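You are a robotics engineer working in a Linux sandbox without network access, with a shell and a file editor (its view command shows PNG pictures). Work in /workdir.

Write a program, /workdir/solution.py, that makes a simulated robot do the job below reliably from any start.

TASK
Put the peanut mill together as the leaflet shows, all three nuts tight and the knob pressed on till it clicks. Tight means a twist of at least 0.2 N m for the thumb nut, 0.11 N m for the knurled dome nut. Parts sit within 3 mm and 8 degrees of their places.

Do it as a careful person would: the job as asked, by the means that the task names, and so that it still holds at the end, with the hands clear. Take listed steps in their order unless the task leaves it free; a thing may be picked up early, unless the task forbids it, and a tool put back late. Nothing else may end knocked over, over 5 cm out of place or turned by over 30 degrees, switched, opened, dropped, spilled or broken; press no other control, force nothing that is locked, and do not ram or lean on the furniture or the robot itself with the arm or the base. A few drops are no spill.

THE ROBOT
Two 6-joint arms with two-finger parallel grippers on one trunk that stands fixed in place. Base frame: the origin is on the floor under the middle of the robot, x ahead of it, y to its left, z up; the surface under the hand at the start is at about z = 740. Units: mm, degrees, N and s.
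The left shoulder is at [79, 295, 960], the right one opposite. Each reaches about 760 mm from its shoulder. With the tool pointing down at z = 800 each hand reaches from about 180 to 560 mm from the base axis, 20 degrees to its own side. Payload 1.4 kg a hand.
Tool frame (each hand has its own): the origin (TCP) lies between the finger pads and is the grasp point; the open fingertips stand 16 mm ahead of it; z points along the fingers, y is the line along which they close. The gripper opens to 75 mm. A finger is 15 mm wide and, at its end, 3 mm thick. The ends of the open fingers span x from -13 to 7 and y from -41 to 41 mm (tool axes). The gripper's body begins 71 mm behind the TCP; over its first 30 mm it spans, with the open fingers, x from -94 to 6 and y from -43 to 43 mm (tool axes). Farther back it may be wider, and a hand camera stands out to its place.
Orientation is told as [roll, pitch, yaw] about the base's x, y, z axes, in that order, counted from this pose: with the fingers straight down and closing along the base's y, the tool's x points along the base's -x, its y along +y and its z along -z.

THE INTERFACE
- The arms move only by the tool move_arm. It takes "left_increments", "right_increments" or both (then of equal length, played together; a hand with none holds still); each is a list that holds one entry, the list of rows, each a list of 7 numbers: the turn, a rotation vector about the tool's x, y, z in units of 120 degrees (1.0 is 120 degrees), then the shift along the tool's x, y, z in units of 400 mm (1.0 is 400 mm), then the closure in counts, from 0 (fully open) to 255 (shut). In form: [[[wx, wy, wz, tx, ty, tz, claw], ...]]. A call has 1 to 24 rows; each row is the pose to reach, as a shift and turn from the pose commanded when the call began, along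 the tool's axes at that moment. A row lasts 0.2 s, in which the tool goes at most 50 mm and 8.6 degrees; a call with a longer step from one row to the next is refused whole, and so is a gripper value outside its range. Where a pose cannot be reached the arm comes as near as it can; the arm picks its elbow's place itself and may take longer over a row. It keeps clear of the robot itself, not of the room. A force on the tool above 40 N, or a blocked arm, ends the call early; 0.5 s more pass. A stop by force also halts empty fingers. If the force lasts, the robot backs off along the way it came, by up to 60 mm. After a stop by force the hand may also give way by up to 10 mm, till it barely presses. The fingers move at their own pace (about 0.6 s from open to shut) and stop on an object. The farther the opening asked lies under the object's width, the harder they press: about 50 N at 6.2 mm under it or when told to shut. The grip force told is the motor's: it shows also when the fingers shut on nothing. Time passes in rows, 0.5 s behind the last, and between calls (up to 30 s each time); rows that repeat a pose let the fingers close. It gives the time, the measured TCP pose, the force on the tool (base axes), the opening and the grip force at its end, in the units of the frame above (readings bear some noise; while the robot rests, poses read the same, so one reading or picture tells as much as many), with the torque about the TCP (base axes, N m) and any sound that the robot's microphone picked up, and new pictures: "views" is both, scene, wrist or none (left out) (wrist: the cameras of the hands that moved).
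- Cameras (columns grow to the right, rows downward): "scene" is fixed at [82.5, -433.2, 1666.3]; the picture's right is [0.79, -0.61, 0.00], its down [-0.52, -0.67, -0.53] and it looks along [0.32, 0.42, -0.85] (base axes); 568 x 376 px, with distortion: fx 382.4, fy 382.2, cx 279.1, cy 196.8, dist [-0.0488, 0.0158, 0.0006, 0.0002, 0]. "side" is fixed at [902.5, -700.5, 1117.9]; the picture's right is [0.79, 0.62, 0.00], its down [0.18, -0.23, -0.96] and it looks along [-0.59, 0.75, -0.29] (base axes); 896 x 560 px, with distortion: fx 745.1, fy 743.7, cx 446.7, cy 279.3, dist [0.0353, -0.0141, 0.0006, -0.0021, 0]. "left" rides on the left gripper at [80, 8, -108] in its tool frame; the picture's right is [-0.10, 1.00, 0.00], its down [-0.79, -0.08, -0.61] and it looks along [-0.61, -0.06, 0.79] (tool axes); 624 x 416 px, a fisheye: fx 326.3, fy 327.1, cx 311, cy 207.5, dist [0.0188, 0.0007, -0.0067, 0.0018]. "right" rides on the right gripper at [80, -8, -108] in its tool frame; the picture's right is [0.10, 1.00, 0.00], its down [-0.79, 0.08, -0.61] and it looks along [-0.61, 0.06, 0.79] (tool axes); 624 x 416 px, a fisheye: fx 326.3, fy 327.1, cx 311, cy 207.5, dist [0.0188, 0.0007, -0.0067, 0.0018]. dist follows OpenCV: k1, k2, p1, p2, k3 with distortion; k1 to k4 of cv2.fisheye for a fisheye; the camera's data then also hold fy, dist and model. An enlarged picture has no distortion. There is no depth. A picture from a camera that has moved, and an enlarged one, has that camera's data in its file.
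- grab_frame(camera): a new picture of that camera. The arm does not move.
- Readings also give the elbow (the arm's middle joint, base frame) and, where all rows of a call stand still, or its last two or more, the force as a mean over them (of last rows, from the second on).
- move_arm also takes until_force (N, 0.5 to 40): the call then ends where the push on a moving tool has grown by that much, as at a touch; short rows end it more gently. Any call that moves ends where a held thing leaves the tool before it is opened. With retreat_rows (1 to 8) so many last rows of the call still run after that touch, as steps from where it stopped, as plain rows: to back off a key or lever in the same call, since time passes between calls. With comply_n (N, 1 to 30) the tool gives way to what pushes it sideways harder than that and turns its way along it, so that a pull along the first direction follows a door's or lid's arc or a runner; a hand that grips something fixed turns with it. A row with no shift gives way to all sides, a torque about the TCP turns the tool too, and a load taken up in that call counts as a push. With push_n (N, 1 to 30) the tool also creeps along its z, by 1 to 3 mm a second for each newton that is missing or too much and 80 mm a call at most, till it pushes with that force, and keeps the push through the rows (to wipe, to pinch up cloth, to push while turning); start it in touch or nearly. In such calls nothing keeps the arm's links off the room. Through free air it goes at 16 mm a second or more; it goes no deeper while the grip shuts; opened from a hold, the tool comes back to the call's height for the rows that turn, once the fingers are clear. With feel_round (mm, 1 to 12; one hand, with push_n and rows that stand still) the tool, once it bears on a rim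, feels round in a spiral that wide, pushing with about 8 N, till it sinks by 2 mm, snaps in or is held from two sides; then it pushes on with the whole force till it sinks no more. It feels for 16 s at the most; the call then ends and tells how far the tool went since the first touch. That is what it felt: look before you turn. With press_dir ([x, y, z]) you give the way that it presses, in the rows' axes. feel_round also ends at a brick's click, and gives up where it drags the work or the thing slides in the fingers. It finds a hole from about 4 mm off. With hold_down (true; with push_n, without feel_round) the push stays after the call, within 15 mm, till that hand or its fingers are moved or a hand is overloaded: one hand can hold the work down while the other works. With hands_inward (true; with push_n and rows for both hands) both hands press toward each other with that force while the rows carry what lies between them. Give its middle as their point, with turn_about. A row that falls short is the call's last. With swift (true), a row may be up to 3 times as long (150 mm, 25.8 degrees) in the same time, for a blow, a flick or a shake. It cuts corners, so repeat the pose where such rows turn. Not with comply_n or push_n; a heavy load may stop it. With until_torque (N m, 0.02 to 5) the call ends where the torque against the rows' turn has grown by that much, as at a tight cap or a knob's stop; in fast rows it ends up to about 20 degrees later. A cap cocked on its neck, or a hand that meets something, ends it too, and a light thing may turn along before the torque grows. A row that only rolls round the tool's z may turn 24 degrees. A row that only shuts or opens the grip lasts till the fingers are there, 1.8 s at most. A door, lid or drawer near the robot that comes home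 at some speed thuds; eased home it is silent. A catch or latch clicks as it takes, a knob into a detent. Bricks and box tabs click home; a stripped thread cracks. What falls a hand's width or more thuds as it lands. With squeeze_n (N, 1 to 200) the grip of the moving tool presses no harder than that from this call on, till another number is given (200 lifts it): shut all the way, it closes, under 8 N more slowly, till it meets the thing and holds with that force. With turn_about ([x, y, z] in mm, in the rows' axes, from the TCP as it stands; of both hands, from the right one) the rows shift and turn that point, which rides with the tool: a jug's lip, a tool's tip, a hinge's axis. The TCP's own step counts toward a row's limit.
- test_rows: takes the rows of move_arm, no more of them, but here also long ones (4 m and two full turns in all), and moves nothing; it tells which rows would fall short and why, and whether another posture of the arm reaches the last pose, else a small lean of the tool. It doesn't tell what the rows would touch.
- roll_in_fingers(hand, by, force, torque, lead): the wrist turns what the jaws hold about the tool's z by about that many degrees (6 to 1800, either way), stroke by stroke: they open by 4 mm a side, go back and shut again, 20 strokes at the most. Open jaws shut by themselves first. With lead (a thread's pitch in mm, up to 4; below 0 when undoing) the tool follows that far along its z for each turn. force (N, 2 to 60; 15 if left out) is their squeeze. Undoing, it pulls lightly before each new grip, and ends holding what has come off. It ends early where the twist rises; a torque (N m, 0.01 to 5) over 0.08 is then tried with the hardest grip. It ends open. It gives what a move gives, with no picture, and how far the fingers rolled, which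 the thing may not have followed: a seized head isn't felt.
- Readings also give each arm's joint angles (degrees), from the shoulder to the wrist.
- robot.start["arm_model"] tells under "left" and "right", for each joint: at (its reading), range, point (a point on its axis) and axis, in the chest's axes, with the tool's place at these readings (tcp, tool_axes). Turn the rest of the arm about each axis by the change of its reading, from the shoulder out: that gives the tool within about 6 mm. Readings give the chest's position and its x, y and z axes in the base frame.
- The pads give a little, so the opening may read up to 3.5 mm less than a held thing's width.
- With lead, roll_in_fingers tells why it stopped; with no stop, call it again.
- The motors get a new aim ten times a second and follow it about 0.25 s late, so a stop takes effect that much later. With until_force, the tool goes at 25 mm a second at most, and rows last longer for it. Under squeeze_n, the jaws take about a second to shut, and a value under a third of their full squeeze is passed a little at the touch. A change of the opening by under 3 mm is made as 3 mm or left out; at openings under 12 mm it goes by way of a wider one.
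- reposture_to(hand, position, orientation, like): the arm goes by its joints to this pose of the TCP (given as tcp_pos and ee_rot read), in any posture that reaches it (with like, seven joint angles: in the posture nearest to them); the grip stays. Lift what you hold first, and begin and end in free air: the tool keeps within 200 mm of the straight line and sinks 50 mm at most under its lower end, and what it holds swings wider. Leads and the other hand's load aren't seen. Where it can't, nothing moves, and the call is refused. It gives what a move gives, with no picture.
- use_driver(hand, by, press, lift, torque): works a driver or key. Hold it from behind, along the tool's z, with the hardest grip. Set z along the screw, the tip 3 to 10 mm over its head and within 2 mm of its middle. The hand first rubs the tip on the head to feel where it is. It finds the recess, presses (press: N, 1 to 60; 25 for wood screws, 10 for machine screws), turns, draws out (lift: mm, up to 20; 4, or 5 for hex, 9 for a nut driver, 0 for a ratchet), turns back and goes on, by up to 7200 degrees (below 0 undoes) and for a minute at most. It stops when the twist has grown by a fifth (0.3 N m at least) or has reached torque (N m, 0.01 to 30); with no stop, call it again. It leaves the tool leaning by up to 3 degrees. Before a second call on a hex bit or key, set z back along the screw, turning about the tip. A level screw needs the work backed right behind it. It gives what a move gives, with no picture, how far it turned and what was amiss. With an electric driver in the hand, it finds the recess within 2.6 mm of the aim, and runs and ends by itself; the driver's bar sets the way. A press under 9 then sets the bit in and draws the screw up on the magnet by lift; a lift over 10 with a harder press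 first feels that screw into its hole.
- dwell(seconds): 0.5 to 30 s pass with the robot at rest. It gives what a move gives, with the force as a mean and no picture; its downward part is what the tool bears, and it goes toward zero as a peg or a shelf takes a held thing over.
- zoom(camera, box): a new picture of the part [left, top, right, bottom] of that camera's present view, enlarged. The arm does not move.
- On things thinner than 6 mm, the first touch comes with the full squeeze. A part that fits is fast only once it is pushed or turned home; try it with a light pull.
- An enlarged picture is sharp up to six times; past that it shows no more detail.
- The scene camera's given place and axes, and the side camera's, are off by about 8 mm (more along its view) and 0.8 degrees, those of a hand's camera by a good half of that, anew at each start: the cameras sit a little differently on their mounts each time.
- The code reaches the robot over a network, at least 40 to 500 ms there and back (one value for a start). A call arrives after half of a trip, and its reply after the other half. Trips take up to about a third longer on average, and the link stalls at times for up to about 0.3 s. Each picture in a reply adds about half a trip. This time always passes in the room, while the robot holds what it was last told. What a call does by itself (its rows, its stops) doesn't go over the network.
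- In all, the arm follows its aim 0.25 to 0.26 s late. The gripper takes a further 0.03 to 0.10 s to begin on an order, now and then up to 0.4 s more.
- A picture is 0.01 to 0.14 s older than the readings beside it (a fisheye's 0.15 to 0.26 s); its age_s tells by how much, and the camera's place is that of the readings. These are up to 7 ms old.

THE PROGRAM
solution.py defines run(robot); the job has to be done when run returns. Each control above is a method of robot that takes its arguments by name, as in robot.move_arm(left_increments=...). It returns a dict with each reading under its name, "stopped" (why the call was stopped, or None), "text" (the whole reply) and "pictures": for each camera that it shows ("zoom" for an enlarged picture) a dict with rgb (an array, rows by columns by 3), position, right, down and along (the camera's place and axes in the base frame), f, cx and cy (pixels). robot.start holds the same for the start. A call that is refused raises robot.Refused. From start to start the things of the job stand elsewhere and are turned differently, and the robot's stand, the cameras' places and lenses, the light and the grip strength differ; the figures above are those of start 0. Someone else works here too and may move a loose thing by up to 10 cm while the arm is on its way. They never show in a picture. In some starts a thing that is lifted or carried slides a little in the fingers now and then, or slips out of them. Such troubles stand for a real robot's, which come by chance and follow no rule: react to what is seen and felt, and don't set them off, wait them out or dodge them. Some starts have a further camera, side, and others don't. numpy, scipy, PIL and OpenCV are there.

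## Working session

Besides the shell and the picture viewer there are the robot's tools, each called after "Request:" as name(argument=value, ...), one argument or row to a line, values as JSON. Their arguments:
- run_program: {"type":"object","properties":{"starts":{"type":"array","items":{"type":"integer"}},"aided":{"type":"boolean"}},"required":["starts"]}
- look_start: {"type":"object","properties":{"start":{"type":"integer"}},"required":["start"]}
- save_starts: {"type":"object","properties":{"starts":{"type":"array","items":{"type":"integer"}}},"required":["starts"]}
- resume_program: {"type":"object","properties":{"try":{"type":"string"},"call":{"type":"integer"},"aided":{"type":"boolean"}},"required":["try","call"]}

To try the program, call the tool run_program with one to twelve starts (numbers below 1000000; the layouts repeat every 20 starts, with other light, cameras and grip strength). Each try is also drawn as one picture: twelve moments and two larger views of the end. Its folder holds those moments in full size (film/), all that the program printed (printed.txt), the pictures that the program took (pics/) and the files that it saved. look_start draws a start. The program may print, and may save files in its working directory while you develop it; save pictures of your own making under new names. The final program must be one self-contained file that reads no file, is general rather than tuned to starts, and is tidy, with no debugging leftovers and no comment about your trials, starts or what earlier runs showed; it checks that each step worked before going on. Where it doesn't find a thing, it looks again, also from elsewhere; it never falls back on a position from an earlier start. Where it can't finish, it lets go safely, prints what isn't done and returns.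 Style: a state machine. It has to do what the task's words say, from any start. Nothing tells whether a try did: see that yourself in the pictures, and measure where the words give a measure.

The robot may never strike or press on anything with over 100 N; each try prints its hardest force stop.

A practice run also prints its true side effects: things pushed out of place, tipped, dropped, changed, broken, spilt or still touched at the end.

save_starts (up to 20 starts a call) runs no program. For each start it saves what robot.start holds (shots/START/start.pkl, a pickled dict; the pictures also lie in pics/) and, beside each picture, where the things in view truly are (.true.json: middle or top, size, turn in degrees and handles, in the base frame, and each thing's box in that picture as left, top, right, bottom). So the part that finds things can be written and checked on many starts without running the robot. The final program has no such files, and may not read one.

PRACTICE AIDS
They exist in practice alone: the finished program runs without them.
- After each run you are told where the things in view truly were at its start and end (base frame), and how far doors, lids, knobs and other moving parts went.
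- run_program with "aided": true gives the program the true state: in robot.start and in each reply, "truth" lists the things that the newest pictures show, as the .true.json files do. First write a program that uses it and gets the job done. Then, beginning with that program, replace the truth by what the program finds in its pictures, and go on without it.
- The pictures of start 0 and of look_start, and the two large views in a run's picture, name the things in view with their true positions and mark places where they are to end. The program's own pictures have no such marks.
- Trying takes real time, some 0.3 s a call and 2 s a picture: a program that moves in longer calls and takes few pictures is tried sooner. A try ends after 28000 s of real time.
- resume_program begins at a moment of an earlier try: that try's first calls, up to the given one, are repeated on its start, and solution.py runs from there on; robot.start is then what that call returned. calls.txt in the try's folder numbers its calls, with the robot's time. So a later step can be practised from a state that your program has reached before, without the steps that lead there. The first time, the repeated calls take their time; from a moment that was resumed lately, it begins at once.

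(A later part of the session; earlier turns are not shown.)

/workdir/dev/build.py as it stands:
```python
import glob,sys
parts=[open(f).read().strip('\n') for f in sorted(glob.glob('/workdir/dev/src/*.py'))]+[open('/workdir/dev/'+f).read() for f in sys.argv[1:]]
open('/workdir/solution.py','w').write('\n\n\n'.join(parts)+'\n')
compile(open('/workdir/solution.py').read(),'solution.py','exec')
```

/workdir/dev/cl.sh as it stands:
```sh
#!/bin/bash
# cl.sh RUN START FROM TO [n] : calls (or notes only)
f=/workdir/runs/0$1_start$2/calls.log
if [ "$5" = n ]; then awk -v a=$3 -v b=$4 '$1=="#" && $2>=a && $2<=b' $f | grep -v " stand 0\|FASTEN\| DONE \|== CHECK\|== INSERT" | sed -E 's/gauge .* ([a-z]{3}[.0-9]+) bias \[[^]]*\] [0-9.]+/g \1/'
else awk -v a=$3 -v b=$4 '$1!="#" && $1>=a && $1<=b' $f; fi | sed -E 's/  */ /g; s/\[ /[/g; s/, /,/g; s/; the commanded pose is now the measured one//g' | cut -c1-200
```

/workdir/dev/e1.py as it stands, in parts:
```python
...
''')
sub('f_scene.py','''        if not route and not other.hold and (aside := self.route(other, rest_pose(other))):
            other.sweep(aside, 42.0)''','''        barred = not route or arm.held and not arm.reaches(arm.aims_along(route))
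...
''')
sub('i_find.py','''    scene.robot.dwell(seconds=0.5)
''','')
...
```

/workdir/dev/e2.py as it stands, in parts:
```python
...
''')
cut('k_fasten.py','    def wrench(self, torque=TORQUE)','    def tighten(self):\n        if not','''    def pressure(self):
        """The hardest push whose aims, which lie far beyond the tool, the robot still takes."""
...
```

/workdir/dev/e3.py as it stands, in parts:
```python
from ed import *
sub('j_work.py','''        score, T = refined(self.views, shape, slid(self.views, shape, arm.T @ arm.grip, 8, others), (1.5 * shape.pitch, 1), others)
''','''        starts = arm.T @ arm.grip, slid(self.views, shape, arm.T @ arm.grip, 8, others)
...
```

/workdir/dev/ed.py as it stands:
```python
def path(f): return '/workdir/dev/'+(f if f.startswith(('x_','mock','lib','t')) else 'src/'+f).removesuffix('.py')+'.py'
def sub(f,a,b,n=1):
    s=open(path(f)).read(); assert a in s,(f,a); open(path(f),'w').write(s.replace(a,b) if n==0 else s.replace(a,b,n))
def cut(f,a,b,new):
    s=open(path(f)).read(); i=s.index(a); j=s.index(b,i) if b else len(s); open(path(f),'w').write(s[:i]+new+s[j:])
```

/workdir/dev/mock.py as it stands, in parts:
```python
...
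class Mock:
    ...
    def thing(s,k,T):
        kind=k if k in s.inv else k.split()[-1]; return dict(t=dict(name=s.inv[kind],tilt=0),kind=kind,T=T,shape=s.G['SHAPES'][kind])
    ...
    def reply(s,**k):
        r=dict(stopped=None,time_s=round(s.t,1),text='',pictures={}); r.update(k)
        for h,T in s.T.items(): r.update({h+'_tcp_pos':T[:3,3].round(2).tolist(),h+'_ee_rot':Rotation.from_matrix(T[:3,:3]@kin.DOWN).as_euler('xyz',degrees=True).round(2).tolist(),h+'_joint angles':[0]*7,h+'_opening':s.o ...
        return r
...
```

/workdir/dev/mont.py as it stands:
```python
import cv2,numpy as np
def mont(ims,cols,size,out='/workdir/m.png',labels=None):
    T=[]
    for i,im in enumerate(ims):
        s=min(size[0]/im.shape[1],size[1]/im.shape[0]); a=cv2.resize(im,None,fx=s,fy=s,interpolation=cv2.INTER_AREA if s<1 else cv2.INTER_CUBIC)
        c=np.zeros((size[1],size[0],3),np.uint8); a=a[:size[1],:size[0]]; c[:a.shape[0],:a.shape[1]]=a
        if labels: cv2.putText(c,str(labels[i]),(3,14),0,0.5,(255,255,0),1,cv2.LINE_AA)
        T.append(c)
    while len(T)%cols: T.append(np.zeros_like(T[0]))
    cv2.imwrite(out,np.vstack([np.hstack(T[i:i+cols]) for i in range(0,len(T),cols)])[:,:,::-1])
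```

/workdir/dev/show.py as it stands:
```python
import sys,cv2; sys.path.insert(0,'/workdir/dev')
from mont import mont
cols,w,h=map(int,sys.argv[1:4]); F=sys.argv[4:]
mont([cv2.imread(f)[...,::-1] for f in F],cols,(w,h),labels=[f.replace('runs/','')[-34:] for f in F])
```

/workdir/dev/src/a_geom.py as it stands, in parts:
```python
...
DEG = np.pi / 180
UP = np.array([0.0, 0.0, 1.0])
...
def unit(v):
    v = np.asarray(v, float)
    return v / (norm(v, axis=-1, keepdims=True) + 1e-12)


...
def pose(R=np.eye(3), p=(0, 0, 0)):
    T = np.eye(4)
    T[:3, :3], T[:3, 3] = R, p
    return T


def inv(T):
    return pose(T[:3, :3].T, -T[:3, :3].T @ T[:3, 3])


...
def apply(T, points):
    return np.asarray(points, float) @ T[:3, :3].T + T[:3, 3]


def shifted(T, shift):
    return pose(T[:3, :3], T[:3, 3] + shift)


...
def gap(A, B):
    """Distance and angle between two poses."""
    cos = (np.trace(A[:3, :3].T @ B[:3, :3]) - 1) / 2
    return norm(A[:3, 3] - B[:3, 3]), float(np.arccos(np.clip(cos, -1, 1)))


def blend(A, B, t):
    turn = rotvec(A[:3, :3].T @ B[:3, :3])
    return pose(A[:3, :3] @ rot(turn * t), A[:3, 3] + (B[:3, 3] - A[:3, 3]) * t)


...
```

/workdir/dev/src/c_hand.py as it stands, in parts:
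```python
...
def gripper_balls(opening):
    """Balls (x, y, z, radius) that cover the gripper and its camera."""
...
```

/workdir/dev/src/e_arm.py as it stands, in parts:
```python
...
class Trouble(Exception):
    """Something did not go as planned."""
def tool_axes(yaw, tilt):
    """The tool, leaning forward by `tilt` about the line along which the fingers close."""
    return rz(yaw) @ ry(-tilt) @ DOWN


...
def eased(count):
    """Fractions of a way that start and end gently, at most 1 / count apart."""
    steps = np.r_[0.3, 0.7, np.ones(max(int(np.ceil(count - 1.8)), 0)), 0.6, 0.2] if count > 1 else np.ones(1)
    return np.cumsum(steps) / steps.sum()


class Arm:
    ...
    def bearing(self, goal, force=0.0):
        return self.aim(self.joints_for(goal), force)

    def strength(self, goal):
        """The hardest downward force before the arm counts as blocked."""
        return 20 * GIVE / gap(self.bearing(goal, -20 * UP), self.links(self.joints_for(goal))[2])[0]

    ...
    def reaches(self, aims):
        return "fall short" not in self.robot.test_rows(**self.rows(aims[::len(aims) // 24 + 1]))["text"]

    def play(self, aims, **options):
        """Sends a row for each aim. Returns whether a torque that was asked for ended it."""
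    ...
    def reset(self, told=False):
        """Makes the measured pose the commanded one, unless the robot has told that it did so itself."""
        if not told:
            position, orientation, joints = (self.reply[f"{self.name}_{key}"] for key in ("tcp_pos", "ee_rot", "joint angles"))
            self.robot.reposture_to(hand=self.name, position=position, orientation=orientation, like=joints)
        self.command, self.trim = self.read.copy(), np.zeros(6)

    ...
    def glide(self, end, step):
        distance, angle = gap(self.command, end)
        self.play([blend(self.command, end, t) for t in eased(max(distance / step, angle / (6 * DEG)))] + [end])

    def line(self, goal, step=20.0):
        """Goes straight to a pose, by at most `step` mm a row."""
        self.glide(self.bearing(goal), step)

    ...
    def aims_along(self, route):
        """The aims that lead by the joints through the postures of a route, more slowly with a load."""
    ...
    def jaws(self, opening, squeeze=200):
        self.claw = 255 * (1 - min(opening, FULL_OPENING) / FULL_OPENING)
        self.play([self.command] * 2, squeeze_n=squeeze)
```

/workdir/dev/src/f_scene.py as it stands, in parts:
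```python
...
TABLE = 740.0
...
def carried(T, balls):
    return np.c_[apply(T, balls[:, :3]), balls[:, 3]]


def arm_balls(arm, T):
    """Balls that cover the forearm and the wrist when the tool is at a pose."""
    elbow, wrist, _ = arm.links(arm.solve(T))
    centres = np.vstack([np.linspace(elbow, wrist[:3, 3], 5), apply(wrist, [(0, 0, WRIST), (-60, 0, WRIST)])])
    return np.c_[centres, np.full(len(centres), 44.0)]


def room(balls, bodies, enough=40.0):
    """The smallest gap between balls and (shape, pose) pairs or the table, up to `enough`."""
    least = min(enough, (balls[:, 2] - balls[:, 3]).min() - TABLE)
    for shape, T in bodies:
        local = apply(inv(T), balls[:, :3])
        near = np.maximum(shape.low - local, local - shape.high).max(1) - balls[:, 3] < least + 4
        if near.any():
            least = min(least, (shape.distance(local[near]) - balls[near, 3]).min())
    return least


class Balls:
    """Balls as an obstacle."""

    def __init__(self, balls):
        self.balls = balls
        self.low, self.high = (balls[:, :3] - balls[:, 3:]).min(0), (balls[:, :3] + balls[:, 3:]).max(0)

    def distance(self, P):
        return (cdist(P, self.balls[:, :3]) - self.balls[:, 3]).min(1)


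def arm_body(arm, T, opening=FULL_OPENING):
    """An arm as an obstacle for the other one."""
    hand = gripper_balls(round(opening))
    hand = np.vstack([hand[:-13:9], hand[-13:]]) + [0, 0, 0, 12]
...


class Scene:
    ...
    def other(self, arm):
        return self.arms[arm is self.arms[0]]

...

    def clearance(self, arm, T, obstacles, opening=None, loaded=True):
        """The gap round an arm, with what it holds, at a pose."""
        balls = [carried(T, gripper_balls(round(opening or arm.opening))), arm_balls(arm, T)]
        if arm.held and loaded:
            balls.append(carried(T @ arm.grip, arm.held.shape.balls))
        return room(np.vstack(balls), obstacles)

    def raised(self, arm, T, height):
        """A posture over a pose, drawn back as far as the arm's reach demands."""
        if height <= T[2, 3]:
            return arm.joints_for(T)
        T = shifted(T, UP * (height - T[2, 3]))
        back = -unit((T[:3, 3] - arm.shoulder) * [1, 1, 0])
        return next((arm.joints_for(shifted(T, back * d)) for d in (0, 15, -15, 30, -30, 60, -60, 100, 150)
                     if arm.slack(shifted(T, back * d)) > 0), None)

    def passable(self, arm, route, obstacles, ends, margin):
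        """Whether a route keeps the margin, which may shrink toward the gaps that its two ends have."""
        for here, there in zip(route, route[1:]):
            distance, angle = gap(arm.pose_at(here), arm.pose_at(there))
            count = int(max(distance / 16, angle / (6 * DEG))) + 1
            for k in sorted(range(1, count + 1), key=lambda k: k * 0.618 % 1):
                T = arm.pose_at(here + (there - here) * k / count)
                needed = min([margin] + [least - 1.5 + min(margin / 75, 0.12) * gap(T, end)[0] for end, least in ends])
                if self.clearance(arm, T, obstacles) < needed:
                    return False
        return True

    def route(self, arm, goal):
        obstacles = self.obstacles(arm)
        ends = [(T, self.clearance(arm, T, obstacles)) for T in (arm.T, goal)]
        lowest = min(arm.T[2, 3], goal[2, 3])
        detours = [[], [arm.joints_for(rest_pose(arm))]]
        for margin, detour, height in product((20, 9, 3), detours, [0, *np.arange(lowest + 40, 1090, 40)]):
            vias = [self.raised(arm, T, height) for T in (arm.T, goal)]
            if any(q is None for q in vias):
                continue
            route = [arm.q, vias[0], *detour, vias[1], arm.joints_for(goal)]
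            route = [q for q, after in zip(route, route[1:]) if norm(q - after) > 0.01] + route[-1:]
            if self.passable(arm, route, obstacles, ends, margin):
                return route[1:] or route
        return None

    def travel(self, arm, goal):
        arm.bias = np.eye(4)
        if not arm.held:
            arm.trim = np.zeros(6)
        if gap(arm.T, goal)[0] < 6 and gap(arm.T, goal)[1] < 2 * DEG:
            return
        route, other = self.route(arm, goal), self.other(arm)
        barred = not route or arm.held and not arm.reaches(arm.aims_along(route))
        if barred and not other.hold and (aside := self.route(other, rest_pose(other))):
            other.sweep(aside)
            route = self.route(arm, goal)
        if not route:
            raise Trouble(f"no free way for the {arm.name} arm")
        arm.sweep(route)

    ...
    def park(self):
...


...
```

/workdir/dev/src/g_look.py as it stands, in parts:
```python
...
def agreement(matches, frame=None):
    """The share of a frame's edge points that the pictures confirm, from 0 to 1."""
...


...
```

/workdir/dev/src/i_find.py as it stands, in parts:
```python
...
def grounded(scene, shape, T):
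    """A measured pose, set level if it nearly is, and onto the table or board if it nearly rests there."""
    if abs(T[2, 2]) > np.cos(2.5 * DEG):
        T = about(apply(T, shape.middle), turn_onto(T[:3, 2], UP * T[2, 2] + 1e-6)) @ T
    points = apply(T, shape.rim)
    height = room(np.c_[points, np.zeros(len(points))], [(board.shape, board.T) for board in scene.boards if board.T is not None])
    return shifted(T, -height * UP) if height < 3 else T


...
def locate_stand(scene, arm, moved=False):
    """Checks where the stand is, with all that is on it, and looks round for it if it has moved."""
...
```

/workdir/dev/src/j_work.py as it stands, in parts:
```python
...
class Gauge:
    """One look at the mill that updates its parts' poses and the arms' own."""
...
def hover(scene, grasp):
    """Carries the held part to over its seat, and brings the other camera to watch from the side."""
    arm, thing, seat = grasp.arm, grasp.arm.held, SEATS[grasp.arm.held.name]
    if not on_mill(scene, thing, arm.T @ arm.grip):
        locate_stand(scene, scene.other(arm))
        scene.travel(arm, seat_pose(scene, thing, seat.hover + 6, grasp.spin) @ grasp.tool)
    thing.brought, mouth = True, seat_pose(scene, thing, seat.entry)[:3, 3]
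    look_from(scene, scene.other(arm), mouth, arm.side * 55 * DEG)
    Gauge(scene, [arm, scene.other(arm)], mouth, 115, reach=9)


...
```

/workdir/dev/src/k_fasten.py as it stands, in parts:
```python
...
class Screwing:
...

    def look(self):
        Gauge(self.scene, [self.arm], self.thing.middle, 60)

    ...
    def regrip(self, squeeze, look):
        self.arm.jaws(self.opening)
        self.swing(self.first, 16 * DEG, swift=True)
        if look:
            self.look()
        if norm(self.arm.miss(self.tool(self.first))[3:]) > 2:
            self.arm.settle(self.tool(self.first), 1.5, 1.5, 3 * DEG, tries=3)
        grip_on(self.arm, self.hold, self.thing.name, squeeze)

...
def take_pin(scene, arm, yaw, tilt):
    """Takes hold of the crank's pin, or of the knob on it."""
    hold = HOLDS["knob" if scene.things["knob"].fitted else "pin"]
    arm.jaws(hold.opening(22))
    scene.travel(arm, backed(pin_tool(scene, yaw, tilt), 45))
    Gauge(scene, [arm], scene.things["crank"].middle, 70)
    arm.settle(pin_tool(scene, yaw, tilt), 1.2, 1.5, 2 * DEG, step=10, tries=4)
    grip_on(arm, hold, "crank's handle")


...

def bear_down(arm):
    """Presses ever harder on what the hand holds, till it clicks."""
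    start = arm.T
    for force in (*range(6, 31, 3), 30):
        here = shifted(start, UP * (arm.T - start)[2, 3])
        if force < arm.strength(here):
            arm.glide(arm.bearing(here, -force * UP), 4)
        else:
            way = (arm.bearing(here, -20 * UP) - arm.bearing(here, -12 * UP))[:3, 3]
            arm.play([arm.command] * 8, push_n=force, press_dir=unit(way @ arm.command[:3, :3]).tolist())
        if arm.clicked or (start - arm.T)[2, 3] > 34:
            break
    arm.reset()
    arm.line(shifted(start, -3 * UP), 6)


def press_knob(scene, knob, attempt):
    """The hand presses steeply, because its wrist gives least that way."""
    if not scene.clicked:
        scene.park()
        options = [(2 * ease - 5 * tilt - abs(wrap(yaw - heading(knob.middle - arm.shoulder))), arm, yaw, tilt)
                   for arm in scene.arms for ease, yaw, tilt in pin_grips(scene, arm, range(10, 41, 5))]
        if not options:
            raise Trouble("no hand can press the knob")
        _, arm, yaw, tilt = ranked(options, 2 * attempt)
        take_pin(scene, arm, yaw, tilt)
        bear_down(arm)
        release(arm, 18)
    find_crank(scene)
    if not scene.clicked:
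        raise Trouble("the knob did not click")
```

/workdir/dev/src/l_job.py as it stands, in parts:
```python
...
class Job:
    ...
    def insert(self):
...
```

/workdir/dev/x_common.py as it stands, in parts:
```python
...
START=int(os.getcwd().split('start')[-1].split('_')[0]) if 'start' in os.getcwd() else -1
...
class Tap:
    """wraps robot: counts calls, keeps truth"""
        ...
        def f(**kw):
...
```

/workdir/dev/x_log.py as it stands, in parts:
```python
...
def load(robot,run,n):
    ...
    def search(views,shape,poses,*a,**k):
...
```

```bash
cd /workdir/dev; cat > t36.py <<'EOF'
import re,glob,sys,pickle
for d in sorted(glob.glob(f'/workdir/runs/0{sys.argv[1]}_start*')):
    out=[];last=None;part=''
    for l in open(d+'/calls.log'):
        if l[0]=='#':
            if '== FASTEN' in l and ('nut' in l or 'dome' in l): out.append('\n    '+l.split()[4][:4])
            continue
        m=re.search(r'\] \[([^]]*)\] F',l)
        if not m: continue
        yaw=float(m.group(1).split(',')[2]); t=re.search(r'until_torque=([\d.]+)',l)
        if t and ('torque grew' in l or t.group(1)!='0.12'): out.append(f"{t.group(1)[1:]}:{last-yaw:.0f}{'!' if 'torque grew' in l else ''}")
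        last=yaw
    S=sorted(glob.glob(d+'/state_*.pkl'),key=lambda f:int(f.split('_')[-1][:-4]))[-7:]
    rel=[(t['dome']['yaw']-t['shaft']['yaw'])%360 for t in (pickle.load(open(f,'rb'))['truth'] for f in S) if t]
    print(d[-3:],' '.join(out).replace('\n   ',' |'),[round(x) for x in rel])
EOF
python3 t36.py 27; cat ../runs/027_start1*/notes.log | grep " gauge " | python3 -c "
import sys,re,numpy as np
v=[]
for l in sys.stdin:
    a=re.findall(r'([a-z]{3})(\d?\.\d\d)',l.split('bias')[0]); v.append((round(np.mean([float(x) for _,x in a]),2),l.split()[1],len(a)))
print(len(v),[(float(a),b,c) for a,b,c in sorted(v)[:16]])"
```

```text
100  | left .12:15! .36:20! .36:4! [214, 213, 213, 214, 214, 214, 214]
102  | left .12:98! .36:20! .36:0!  | righ .12:2! .36:18! .36:2!  | dome .14:18! .24:63 .24:63 .24:62 [151, 151, 151, 151, 151, 151, 151]
104  [174, 174, 174, 174, 174, 174, 184]
107  | left .12:96! .36:20! .36:2!  | righ .12:10! .36:16! .36:1!  | dome .14:56 .12:50! .14:2! .24:24! .24:7! .24:56 [271, 272, 272, 272, 272, 272, 272]
108  | left .12:13! .36:19! .36:1!  | righ .12:94! .36:19! .36:3!  | dome .14:10! .24:25! .24:9! .24:11! [331, 331, 331, 330, 330, 331, 330]
109  | left .12:66! .36:19! .36:1!  | righ .12:45! .36:12! .36:1!  | dome .14:19! .24:27! .24:9! .24:7! [71, 73, 73, 74, 74, 74, 74]
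110  | left .12:2! .36:18! .36:1!  | righ .12:109! .36:18! .36:1!  | dome .14:61 .12:54! .14:5! .24:60 .24:61 .24:60 [113, 113, 113, 113, 112, 112, 112]
111  | left .12:26! .36:20! .36:0!  | righ .12:33! .36:11! .36:1!  | dome .14:58 .12:39! .14:6! .24:23! .24:10! .24:10! [83, 83, 83, 84, 84, 83, 83]
112  | left .12:6! .36:18! .36:1!  | righ .12:115! .36:19! .36:2!  | dome .14:24! .24:37! .24:62 .24:62 [230, 229, 229, 230, 230, 230, 230]
113  | left .12:119! .36:20! .36:1!  | righ .12:98! .36:17! .36:1!  | dome .14:20! .24:61 .24:22! .24:11! [359, 359, 359, 0, 0, 0, 0]
114  | left .12:118! .36:19! .36:1!  | righ .12:22! .36:15! .36:6!  | dome .14:13! .24:59 .24:59 .24:28! [357, 357, 357, 356, 356, 356, 356]
119  | left .12:83! .36:16! .36:5!  | righ .12:88! .36:18! .36:1!  | dome .14:34! .24:59 .24:59 .24:59 [202, 202, 202, 201, 201, 201, 202]
985 [(0.49, '598', 8), (0.54, '621', 5), (0.59, '606', 7), (0.6, '603', 6), (0.62, '1157', 7), (0.63, '1174', 6), (0.7, '1334', 12), (0.72, '1228', 7), (0.72, '1487', 12), (0.73, '1159', 8), (0.74, '1222', 11), (0.74, '1287', 12), (0.75, '1431', 12), (0.76, '1188', 8), (0.76, '1501', 12), (0.77, '1423', 12)]
```

```bash
cd /workdir/dev; python3 - <<'EOF'
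import re,glob,numpy as np
v=[]
for f in glob.glob('/workdir/runs/02[47]_start*/notes.log'):
    first=False
    for l in open(f):
        if '== INSERT' in l: first=True
        if ' gauge ' in l and first:
            first=False; a=dict(re.findall(r'([a-z]{3})(\d?\.\d\d)',l.split('bias')[0])); v.append((float(a.get('sta',0)),round(float(np.mean([float(x) for x in a.values()])),2),f[14:26],l.split()[1]))
print(len(v),sorted(v)[:6]); print(sorted(v,key=lambda x:x[1])[:5])
EOF
grep -l "^# 1157 gauge" ../runs/027*/notes.log | xargs grep -H "^# 11\(57\|74\) gauge" | cut -c8-210
```

```text
294 [(0.23, 0.49, '027_start104', '598'), (0.78, 0.83, '027_start102', '556'), (0.79, 0.84, '027_start113', '586'), (0.8, 0.84, '024_start93/', '540'), (0.8, 0.86, '024_start85/', '1372'), (0.8, 0.87, '027_start119', '1260')]
[(0.23, 0.49, '027_start104', '598'), (0.92, 0.8, '024_start90/', '1362'), (0.92, 0.81, '027_start114', '958'), (0.86, 0.81, '024_start85/', '590'), (0.83, 0.81, '027_start107', '358')]
/027_start114/notes.log:# 1157 gauge sha.63 hop.74 nut.51 lid.65 spa.64 cra.64 dom.52 bias [0.8 1.6 1. ] 0.1
```

```bash
cd /workdir/dev; grep "^# 1\(1[2-9]\|2[0-4]\). gauge" ../runs/027_start114/notes.log | cut -c1-120; grep -H "^# 1174 gauge\|^# 1228 gauge\|^# 1159 gauge" ../runs/027*/notes.log | cut -c13-150; ./cl.sh 27 114 1153 1160; python3 show.py 2 700 700 ../runs/027_start114/1157_look.jpg $(grep -l "^# 1174 gauge" ../runs/027*/notes.log | head -1 | xargs dirname)/1174_look.jpg
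```

```text
# 1122 gauge sha1.00 nut.91 nut.99 lid.93 spa1.00 cra.93 bias [-0.2  0.3  0.9] 0.1
# 1128 gauge sta.84 cup.88 dec.94 sha.82 sea.83 hop.95 nut.94 nut.89 lid.89 spa.98 cra.83 dom.95 bias [ 0.1 -0.2  1.6] 0
# 1134 gauge sta.97 dec.95 sha.96 sea.73 hop.95 nut.92 nut.90 lid.84 spa.99 cra.84 dom.95 bias [ 0.  -0.3  0. ] 0.2
# 1151 gauge sta.86 cup.89 dec.96 sha.71 sea.83 hop.94 nut.90 nut.90 lid.83 spa.89 cra.53 dom.94 bias [-0.4 -0.3  1.6] 0
# 1157 gauge sha.63 hop.74 nut.51 lid.65 spa.64 cra.64 dom.52 bias [0.8 1.6 1. ] 0.1
# 1164 gauge sta.86 dec.87 hop.98 nut.93 lid.94 spa.97 cra.91 dom.99 bias [ 0.3 -0.9  1.3] 0.3
# 1191 gauge sta.88 hop.99 nut.85 lid.95 spa.97 cra.92 dom.98 bias [-0.1  0.8  1.4] 0.6
# 1217 gauge sta.86 hop.99 nut.94 lid.96 spa.95 cra.90 dom.98 bias [-0.4  0.8  1.5] 0.7
# 1242 gauge sta.92 hop.99 nut.89 lid.95 spa.97 cra.89 dom.99 bias [-0.4  0.2  1.5] 0.7
start107/notes.log:# 1159 gauge sta.74 cup.81 dec.82 sha.74 sea.78 hop.81 nut.83 nut.73 lid.83 spa.88 cra.60 dom.93 bias [-1.2 -0.   0.5] 
start108/notes.log:# 1159 gauge sta.90 dec.95 sha.88 sea.98 hop.97 nut.96 nut.88 lid.95 spa.87 cra.88 dom.98 bias [-0.3  0.6 -0.3] 0.2
start108/notes.log:# 1174 gauge sta.75 cup.83 dec.94 sha.80 sea.98 hop.93 nut.90 nut.88 lid.84 spa.92 cra.51 dom.78 bias [-0.5  0.5  0.2] 
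start110/notes.log:# 1159 gauge dec.83 sha.95 hop.72 nut.67 lid.66 spa.74 cra.65 dom.59 bias [ 0.2 -0.3 -0.9] 0.2
start111/notes.log:# 1228 gauge sha.78 hop.71 nut.78 lid.59 spa.89 cra.74 dom.52 bias [0.  1.4 0.2] 0.4
start113/notes.log:# 1174 gauge hop.72 nut.80 lid.66 spa.37 cra.64 dom.59 bias [ 0.3 -0.   0.1] 0.1
1153 2052.9 l park>travel>sweep 14 [341.9,368.0,978.7] [-2.4,-20.3,0.7] F [1.0,0.1,1.3] M [0.01,0.03,0.01] 74.5 0.0 
1154 2057.8 l tighten_dome>take_pin>jaws 2 squeeze_n=200 [341.7,367.5,978.4] [-2.3,-20.2,0.7] F [1.1,0.9,1.0] M [0.01,0.01,-0.01] 29.7 0.1 
1155 2061.9 l take_pin>travel>sweep 16 [407.6,21.9,945.8] [-0.2,-71.7,-90.3] F [-5.8,0.2,-0.7] M [0.04,-0.04,0.04] 29.7 0.2 
1156 2063.1 r __init__>snap>come_to_rest seconds=0.5 [340.5,-366.6,979.7] [3.0,-21.0,-3.9] F [0.3,-0.3,-0.7] M [0.01,0.01,-0.01] 74.5 0.1 
1158 2065.8 l take_pin>settle>line 8 [405.9,-23.2,930.1] [-0.7,-71.5,-90.4] F [-0.9,1.8,0.7] M [0.03,0.01,-0.05] 29.7 0.1 
1159 2066.9 l take_pin>settle>line 2 [406.3,-23.6,928.7] [-0.8,-71.4,-90.3] F [-0.9,1.0,0.4] M [-0.04,0.03,-0.03] 29.7 0.1 
1160 2068.1 l take_pin>grip_on>jaws 2 squeeze_n=200.0 [406.7,-23.8,928.3] [-0.9,-71.5,-90.2] F [-1.7,0.5,-0.4] M [-0.01,0.0,0.01] 6.6 52.3 
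```

View /workdir/m.png

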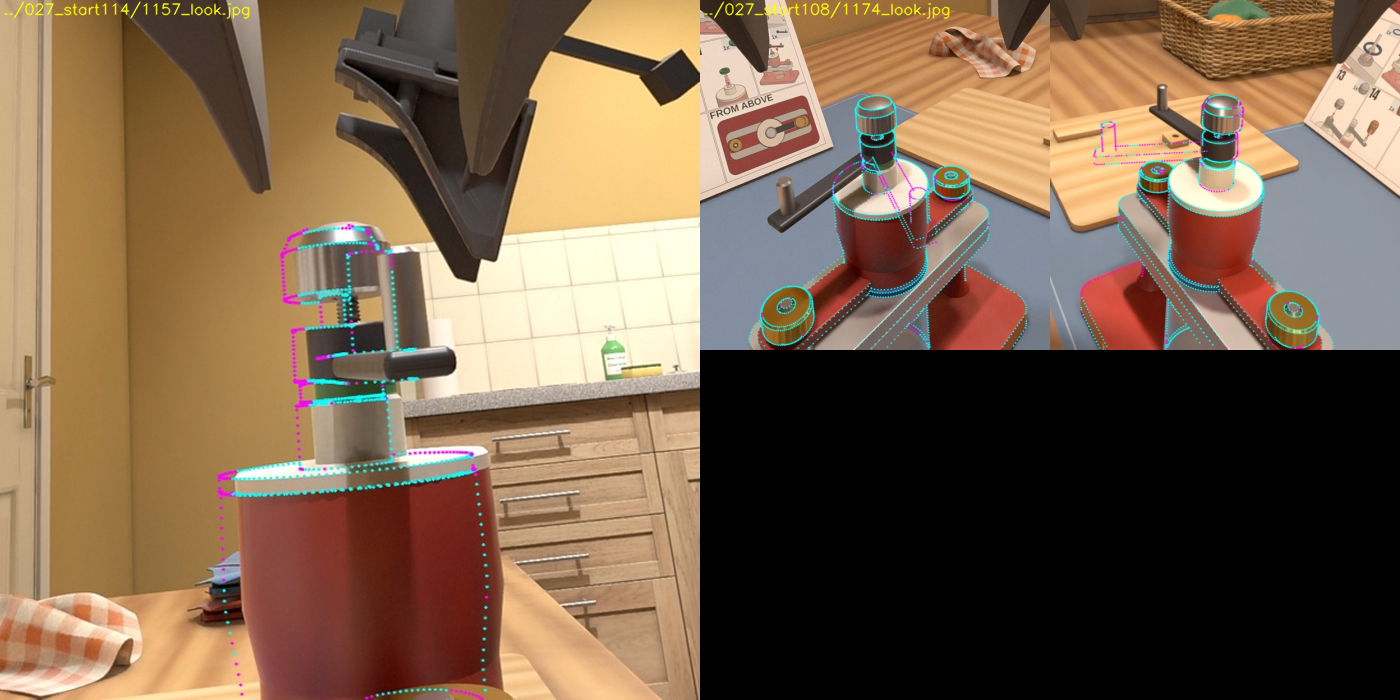

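```bash
cd /workdir/dev; cat > /tmp/e.py <<'EOF'
import sys; sys.path.insert(0,'/workdir/dev')
from ed import *
cut('f_scene.py','def room(','class Balls','''def gaps(balls, bodies, enough=40.0):
    """The gaps between balls and the table, and each of the (shape, pose) pairs, up to `enough`."""
    found = [(balls[:, 2] - balls[:, 3]).min() - TABLE]
    for shape, T in bodies:
        local = apply(inv(T), balls[:, :3])
        near = np.maximum(shape.low - local, local - shape.high).max(1) - balls[:, 3] < enough + 4
        found.append((shape.distance(local[near]) - balls[near, 3]).min() if near.any() else enough)
    return np.minimum(found, enough)


''')
cut('f_scene.py','    def clearance(','    def raised(','''    def clearances(self, arm, T, obstacles, opening=None, loaded=True):
        """The gaps round an arm, with what it holds, at a pose."""
        balls = [carried(T, gripper_balls(round(opening or arm.opening))), arm_balls(arm, T)]
        if arm.held and loaded:
            balls.append(carried(T @ arm.grip, arm.held.shape.balls))
        return gaps(np.vstack(balls), obstacles)

    def clearance(self, arm, T, obstacles, opening=None, loaded=True):
        return self.clearances(arm, T, obstacles, opening, loaded).min()

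''')
sub('f_scene.py','''which may shrink toward the gaps that its two ends have."""''','''which for each obstacle may shrink toward its gaps at the two ends."""''')
sub('f_scene.py','''                needed = min([margin] + [least - 1.5 + min(margin / 75, 0.12) * gap(T, end)[0] for end, least in ends])
                if self.clearance(arm, T, obstacles) < needed:''','''                needed = np.minimum(*(least - 1.5 + min(margin / 75, 0.12) * gap(T, end)[0] for end, least in ends))
                if (self.clearances(arm, T, obstacles) < np.minimum(needed, margin)).any():''')
sub('f_scene.py','ends = [(T, self.clearance(arm, T, obstacles))','ends = [(T, self.clearances(arm, T, obstacles))')
sub('f_scene.py','''        route, other = self.route(arm, goal), self.other(arm)
        barred = not route or arm.held and not arm.reaches(arm.aims_along(route))
''','''        route, other = self.route(arm, goal), self.other(arm)
        crowded = self.clearances(arm, goal, [arm_body(other, other.T, other.opening)])[1] < 9
        barred = not route or crowded or arm.held and not arm.reaches(arm.aims_along(route))
''')
sub('i_find.py','''    height = room(np.c_[points, np.zeros(len(points))], [(board.shape, board.T) for board in scene.boards if board.T is not None])
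''','''    boards = [(board.shape, board.T) for board in scene.boards if board.T is not None]
    height = gaps(np.c_[points, np.zeros(len(points))], boards).min()
''')
sub('j_work.py','''    Gauge(scene, [arm, scene.other(arm)], mouth, 115, reach=9)
''','''    if Gauge(scene, [arm, scene.other(arm)], mouth, 115, reach=9).agreement[scene.stand] < 0.62:
        locate_stand(scene, scene.other(arm))
        raise Trouble("the mill has moved")
''')
sub('k_fasten.py','''scene.things["crank"].middle, 70)''','''scene.things["crank"].middle, 70, reach=6)''')
sub('k_fasten.py','''self.thing.middle, 60)''','''self.thing.middle, 60, reach=6)''')
cut('k_fasten.py','def bear_down(','def press_knob(','''def bear_down(arm):
    """Presses ever harder on what the hand holds, till it clicks. Past the arm's plain strength that takes `push_n`."""
    start = arm.T
    for force in (*range(6, 31, 3), 30):
        here = shifted(start, UP * (arm.T - start)[2, 3])
        aim = arm.bearing(here, -force * UP)
        if force < arm.strength(here):
            arm.glide(aim, 4)
        else:
            way = unit((aim - arm.bearing(here, (8 - force) * UP))[:3, 3] @ arm.command[:3, :3])
            arm.play([blend(arm.command, aim, t) for t in eased(5)], push_n=force, press_dir=way.tolist())
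        if arm.clicked or (start - arm.T)[2, 3] > 34:
            break
    arm.reset()
    arm.line(shifted(start, -3 * UP), 6)


''')
EOF
python3 /tmp/e.py; grep -n "room(" src/*.py | grep -v pick_room; cat x_halt.py
```

```text
def run(robot):
    for rows in ([[0,0,0,0,0,-0.1,0],[0,0,0,0,0.75,-0.1,0]],[[0,0,0,0,0,-0.1,0]],[[0,0,0,0.5,0,0.3,0]]):
        r=robot.test_rows(right_increments=[rows]); print({k:str(v)[:400] for k,v in r.items()})
```

```bash
cd /workdir/dev; cat > /tmp/e.py <<'EOF'
import sys; sys.path.insert(0,'/workdir/dev')
from ed import *
sub('k_fasten.py','''    def look(self):
        Gauge(self.scene, [self.arm], self.thing.middle, 60, reach=6)''','''    def look(self, reach=3):
        Gauge(self.scene, [self.arm], self.thing.middle, 60, reach)''')
sub('k_fasten.py','''45))
        self.look()
        self.arm.settle''','''45))
        self.look(reach=6)
        self.arm.settle''')
EOF
python3 /tmp/e.py; cat > x_halt.py <<'EOF'
def run(robot):
    Tap(robot); sc=Scene(TAP); a=sc.arms[0]; sc.park(); sc.furniture.pop()
    T=pose(tool_axes(-35*DEG,(31 if START==4 else 24)*DEG),[500,-35,800]); sc.travel(a,shifted(T,80*UP)); a.line(T); a.jaws(0)
    for z in range(775,725,-4):
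        T[2,3]=z; a.line(T,4)
        if a.T[2,3]>z+7: break
    try: bear_down(a)
    except Trouble as e: print(e)
    print(''.join(l.split('bear_down')[1].split('] [')[-1][:150].replace('  ',' ')+'\n' for l in open('calls.log').read().split('\n') if 'bear_down' in l))
EOF
python3 build.py x_common.py x_halt.py
```

```text
(no output)
```

Request:
run_program(
  starts=[4,24],
  aided=true,
)

```text
start 4: the program ran to its end; ended at 39 s after 19 calls; force stops 0; side effects: none; picture: runs/028_start4/film.png
truly, at the start (base frame, mm): mill stand middle [523.0, -158.0, 798.0], turned -15.0 degrees; catch cup middle [400.0, 347.0, 767.0], turned -33.0 degrees; mill deck middle [610.0, 175.0, 761.0], turned -90.0 degrees; burr ring middle [486.0, 84.0, 759.0], turned 119.0 degrees; burr shaft middle [530.0, 170.0, 809.0], turned -90.0 degrees; feed auger middle [380.0, 172.0, 764.0], turned 127.0 degrees; seal ring middle [425.0, 237.0, 760.0], turned -90.0 degrees; mill hopper middle [637.0, -461.0, 774.0], turned -109.0 degrees; hopper lid middle [414.0, -336.0, 761.0], turned 7.0 degrees; crank spacer middle [405.0, -405.0, 760.0], turned -90.0 degrees; mill crank middle [501.0, -564.0, 751.0], turned -172.0 degrees; thumb nut middle [361.0, 70.0, 750.0], turned 122.0 degrees; thumb nut middle [450.0, -396.0, 756.0], turned 90.0 degrees; knurled dome nut middle [520.0, -428.0, 758.0], turned 47.0 degrees; crank knob middle [544.0, -619.0, 759.0], turned 36.0 degrees; burr board middle [510.0, 175.0, 749.0], turned -90.0 degrees
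truly, at the end (base frame, mm): mill stand middle [523.0, -158.0, 798.0], turned -15.0 degrees; catch cup middle [400.0, 347.0, 767.0], turned -33.0 degrees; mill deck middle [610.0, 175.0, 761.0], turned -90.0 degrees; burr ring middle [486.0, 84.0, 759.0], turned 119.0 degrees; burr shaft middle [530.0, 170.0, 809.0], turned -90.0 degrees; feed auger middle [380.0, 172.0, 764.0], turned 127.0 degrees; seal ring middle [425.0, 237.0, 760.0], turned -90.0 degrees; mill hopper middle [637.0, -461.0, 774.0], turned -109.0 degrees; hopper lid middle [414.0, -336.0, 761.0], turned 7.0 degrees; crank spacer middle [405.0, -405.0, 760.0], turned -90.0 degrees; mill crank middle [501.0, -564.0, 751.0], turned -172.0 degrees; thumb nut middle [361.0, 70.0, 750.0], turned 122.0 degrees; thumb nut middle [450.0, -396.0, 756.0], turned 90.0 degrees; knurled dome nut middle [520.0, -428.0, 758.0], turned 47.0 degrees; crank knob middle [544.0, -619.0, 759.0], turned 36.0 degrees; burr board middle [510.0, 175.0, 749.0], turned -90.0 degrees
the left arm stopped: stopped in row 6 (left hand): the arm was blocked (hand on something outside); the commanded pose is now the measured one
-0.7, -32.2, -34.5] F [-0.1, 0.3, 5.8] M [0.02, 0.01, -0.01] 0.0 37.6 
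-0.7, -32.0, -34.5] F [-1.4, 1.3, 8.5] M [0.0, -0.02, -0.05] 0.0 37.2 
-0.7, -31.8, -34.5] F [-0.9, 0.8, 12.3] M [0.01, -0.04, -0.02] 0.0 37.2 
-0.8, -34.5, -34.4] F [-1.9, 1.6, 20.1] M [-0.06, -0.09, 0.01] 0.0 37.0 
-0.9, -35.9, -34.4] F [-4.3, 2.1, 26.9] M [0.05, -0.11, 0.05] 0.0 36.8 
-1.2, -39.8, -34.1] F [-3.8, 3.8, 3.2] M [-0.03, -0.05, 0.04] 0.0 37.0 stopped in row 6 (left hand): the arm was blocked (hand on something outside);

start 24: the program ran to its end; ended at 42 s after 19 calls; force stops 0; side effects: none; picture: runs/028_start24/film.png
truly, at the start (base frame, mm): mill stand middle [523.0, -158.0, 798.0], turned -15.0 degrees; catch cup middle [400.0, 347.0, 767.0], turned -33.0 degrees; mill deck middle [610.0, 175.0, 761.0], turned -90.0 degrees; burr ring middle [486.0, 84.0, 759.0], turned 119.0 degrees; burr shaft middle [530.0, 170.0, 809.0], turned -90.0 degrees; feed auger middle [380.0, 172.0, 764.0], turned 127.0 degrees; seal ring middle [425.0, 237.0, 760.0], turned -90.0 degrees; mill hopper middle [637.0, -461.0, 774.0], turned -109.0 degrees; hopper lid middle [414.0, -336.0, 761.0], turned 7.0 degrees; crank spacer middle [405.0, -405.0, 760.0], turned -90.0 degrees; mill crank middle [501.0, -564.0, 751.0], turned -172.0 degrees; thumb nut middle [361.0, 70.0, 750.0], turned 122.0 degrees; thumb nut middle [450.0, -396.0, 756.0], turned 90.0 degrees; knurled dome nut middle [520.0, -428.0, 758.0], turned 47.0 degrees; crank knob middle [544.0, -619.0, 759.0], turned 36.0 degrees; burr board middle [510.0, 175.0, 749.0], turned -90.0 degrees
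truly, at the end (base frame, mm): mill stand middle [523.0, -158.0, 798.0], turned -15.0 degrees; catch cup middle [400.0, 347.0, 767.0], turned -33.0 degrees; mill deck middle [610.0, 175.0, 761.0], turned -90.0 degrees; burr ring middle [486.0, 84.0, 759.0], turned 119.0 degrees; burr shaft middle [530.0, 170.0, 809.0], turned -90.0 degrees; feed auger middle [380.0, 172.0, 764.0], turned 127.0 degrees; seal ring middle [425.0, 237.0, 760.0], turned -90.0 degrees; mill hopper middle [637.0, -461.0, 774.0], turned -109.0 degrees; hopper lid middle [414.0, -336.0, 761.0], turned 7.0 degrees; crank spacer middle [405.0, -405.0, 760.0], turned -90.0 degrees; mill crank middle [501.0, -564.0, 751.0], turned -172.0 degrees; thumb nut middle [361.0, 70.0, 750.0], turned 122.0 degrees; thumb nut middle [450.0, -396.0, 756.0], turned 90.0 degrees; knurled dome nut middle [520.0, -428.0, 758.0], turned 47.0 degrees; crank knob middle [544.0, -619.0, 759.0], turned 36.0 degrees; burr board middle [510.0, 175.0, 749.0], turned -90.0 degrees
the left arm stopped: stopped in row 8 (left hand): the arm was blocked (hand on something outside); the commanded pose is now the measured one
-0.7, -25.0, -34.7] F [-1.2, 0.7, 5.8] M [-0.01, 0.01, 0.03] 0.0 39.3 
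-0.8, -25.2, -34.6] F [1.2, -1.1, 9.3] M [0.03, -0.01, 0.01] 0.0 38.4 
-0.7, -24.9, -34.7] F [1.0, -0.5, 12.0] M [0.04, -0.06, 0.04] 0.0 38.7 
-0.6, -24.8, -34.7] F [0.7, -0.7, 15.5] M [-0.02, 0.0, 0.01] 0.0 38.9 
-0.7, -27.1, -34.7] F [-1.5, 0.6, 23.0] M [0.02, 0.02, 0.04] 0.0 38.9 
-0.8, -30.1, -34.5] F [0.2, 0.3, 2.0] M [0.06, 0.0, 0.05] 0.0 38.5 stopped in row 8 (left hand): the arm was blocked (hand on something outside); the
```

```bash
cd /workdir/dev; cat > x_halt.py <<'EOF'
def bd(arm,mode):
    start=arm.T; out=[]
    try:
      for force in (6,12,*np.arange(14,33,2)):
        here = shifted(start, UP * (arm.T - start)[2, 3]); aim = arm.bearing(here, -force * UP)
        if force < arm.strength(here): arm.glide(aim, 4)
        else:
            way = unit((aim - arm.bearing(here, (8 - force) * UP))[:3, 3] @ arm.command[:3, :3])
            if mode==0: aim=arm.command
            if mode==1: aim=pose(aim[:3,:3],arm.command[:3,3])
            arm.play([blend(arm.command, aim, t) for t in eased(5)], push_n=min(float(force),30), press_dir=way.tolist())
        out.append(f"{force}:{arm.reply['left_contact_force'][2]:.0f}/{arm.reply['left_contact_force'][0]:.0f}@{-arm.reply['left_ee_rot'][1]:.0f}")
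      arm.reset()
    except Trouble as e: out.append(str(e)[30:75])
    print(mode,*out)
def run(robot):
    Tap(robot); sc=Scene(TAP); a=sc.arms[0]; sc.park(); sc.furniture.pop()
    for p,tilt in ([500,-35,800],31),([400,-20,800],27):
      for mode in 0,1,2:
        T=pose(tool_axes(-38*DEG,tilt*DEG),p); sc.travel(a,shifted(T,30*UP)); a.line(T); a.jaws(0)
        for z in range(767,725,-4):
            T[2,3]=z; a.line(T,4)
            if a.T[2,3]>z+7: break
        bd(a,mode); a.line(shifted(a.T,50*UP))
EOF
python3 build.py x_common.py x_halt.py
```

```text
(no output)
```

Request:
run_program(
  starts=[4],
  aided=true,
)

```text
start 4: the program ran to its end; ended at 210 s after 107 calls; force stops 2, the hardest at 44 N; side effects: none; picture: runs/029_start4/film.png
truly, at the start (base frame, mm): mill stand middle [523.0, -158.0, 798.0], turned -15.0 degrees; catch cup middle [400.0, 347.0, 767.0], turned -33.0 degrees; mill deck middle [610.0, 175.0, 761.0], turned -90.0 degrees; burr ring middle [486.0, 84.0, 759.0], turned 119.0 degrees; burr shaft middle [530.0, 170.0, 809.0], turned -90.0 degrees; feed auger middle [380.0, 172.0, 764.0], turned 127.0 degrees; seal ring middle [425.0, 237.0, 760.0], turned -90.0 degrees; mill hopper middle [637.0, -461.0, 774.0], turned -109.0 degrees; hopper lid middle [414.0, -336.0, 761.0], turned 7.0 degrees; crank spacer middle [405.0, -405.0, 760.0], turned -90.0 degrees; mill crank middle [501.0, -564.0, 751.0], turned -172.0 degrees; thumb nut middle [361.0, 70.0, 750.0], turned 122.0 degrees; thumb nut middle [450.0, -396.0, 756.0], turned 90.0 degrees; knurled dome nut middle [520.0, -428.0, 758.0], turned 47.0 degrees; crank knob middle [544.0, -619.0, 759.0], turned 36.0 degrees; burr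 board middle [510.0, 175.0, 749.0], turned -90.0 degrees
truly, at the end (base frame, mm): mill stand middle [523.0, -158.0, 798.0], turned -15.0 degrees; catch cup middle [400.0, 347.0, 767.0], turned -33.0 degrees; mill deck middle [610.0, 175.0, 761.0], turned -90.0 degrees; burr ring middle [486.0, 84.0, 759.0], turned 119.0 degrees; burr shaft middle [530.0, 170.0, 809.0], turned -90.0 degrees; feed auger middle [380.0, 172.0, 764.0], turned 127.0 degrees; seal ring middle [425.0, 237.0, 760.0], turned -90.0 degrees; mill hopper middle [637.0, -461.0, 774.0], turned -109.0 degrees; hopper lid middle [414.0, -336.0, 761.0], turned 7.0 degrees; crank spacer middle [405.0, -405.0, 760.0], turned -90.0 degrees; mill crank middle [501.0, -564.0, 751.0], turned -172.0 degrees; thumb nut middle [361.0, 70.0, 750.0], turned 122.0 degrees; thumb nut middle [450.0, -396.0, 756.0], turned 90.0 degrees; knurled dome nut middle [520.0, -428.0, 758.0], turned 47.0 degrees; crank knob middle [544.0, -619.0, 759.0], turned 36.0 degrees; burr board middle [510.0, 175.0, 749.0], turned -90.0 degrees
0 6:6/-0@32 12:12/-0@32 14:15/0@32 16:18/-2@34 18:23/-3@37 20:25/-6@40 in row 8 (left hand): the arm was blocked (ha
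1 6:9/-2@28 12:15/-2@28 14:18/-2@28 16:21/-0@29 18:24/-4@30 20:27/-3@30 in row 7 (left hand): the arm was blocked (ha
2 6:9/0@29 12:16/-1@29 14:18/-2@29 16:24/-2@30 18:26/-4@32 in row 6 (left hand): the arm was blocked (ha
0 6:10/1@26 12:14/2@26 14:18/-1@25 16:20/-0@26 18:22/-1@25 20:29/-2@28 22:32/-2@33 in row 4 (left hand): the force on the tool p
1 6:10/-1@24 12:15/1@24 14:19/-2@24 16:20/-0@24 18:22/-2@24 20:27/-2@25 22:34/-3@28 in row 5 (left hand): the arm was blocked (ha
2 6:10/1@26 12:17/0@26 14:18/-0@26 16:21/-1@26 18:23/-2@25 20:29/-2@28 in row 6 (left hand): the force on the tool p
```

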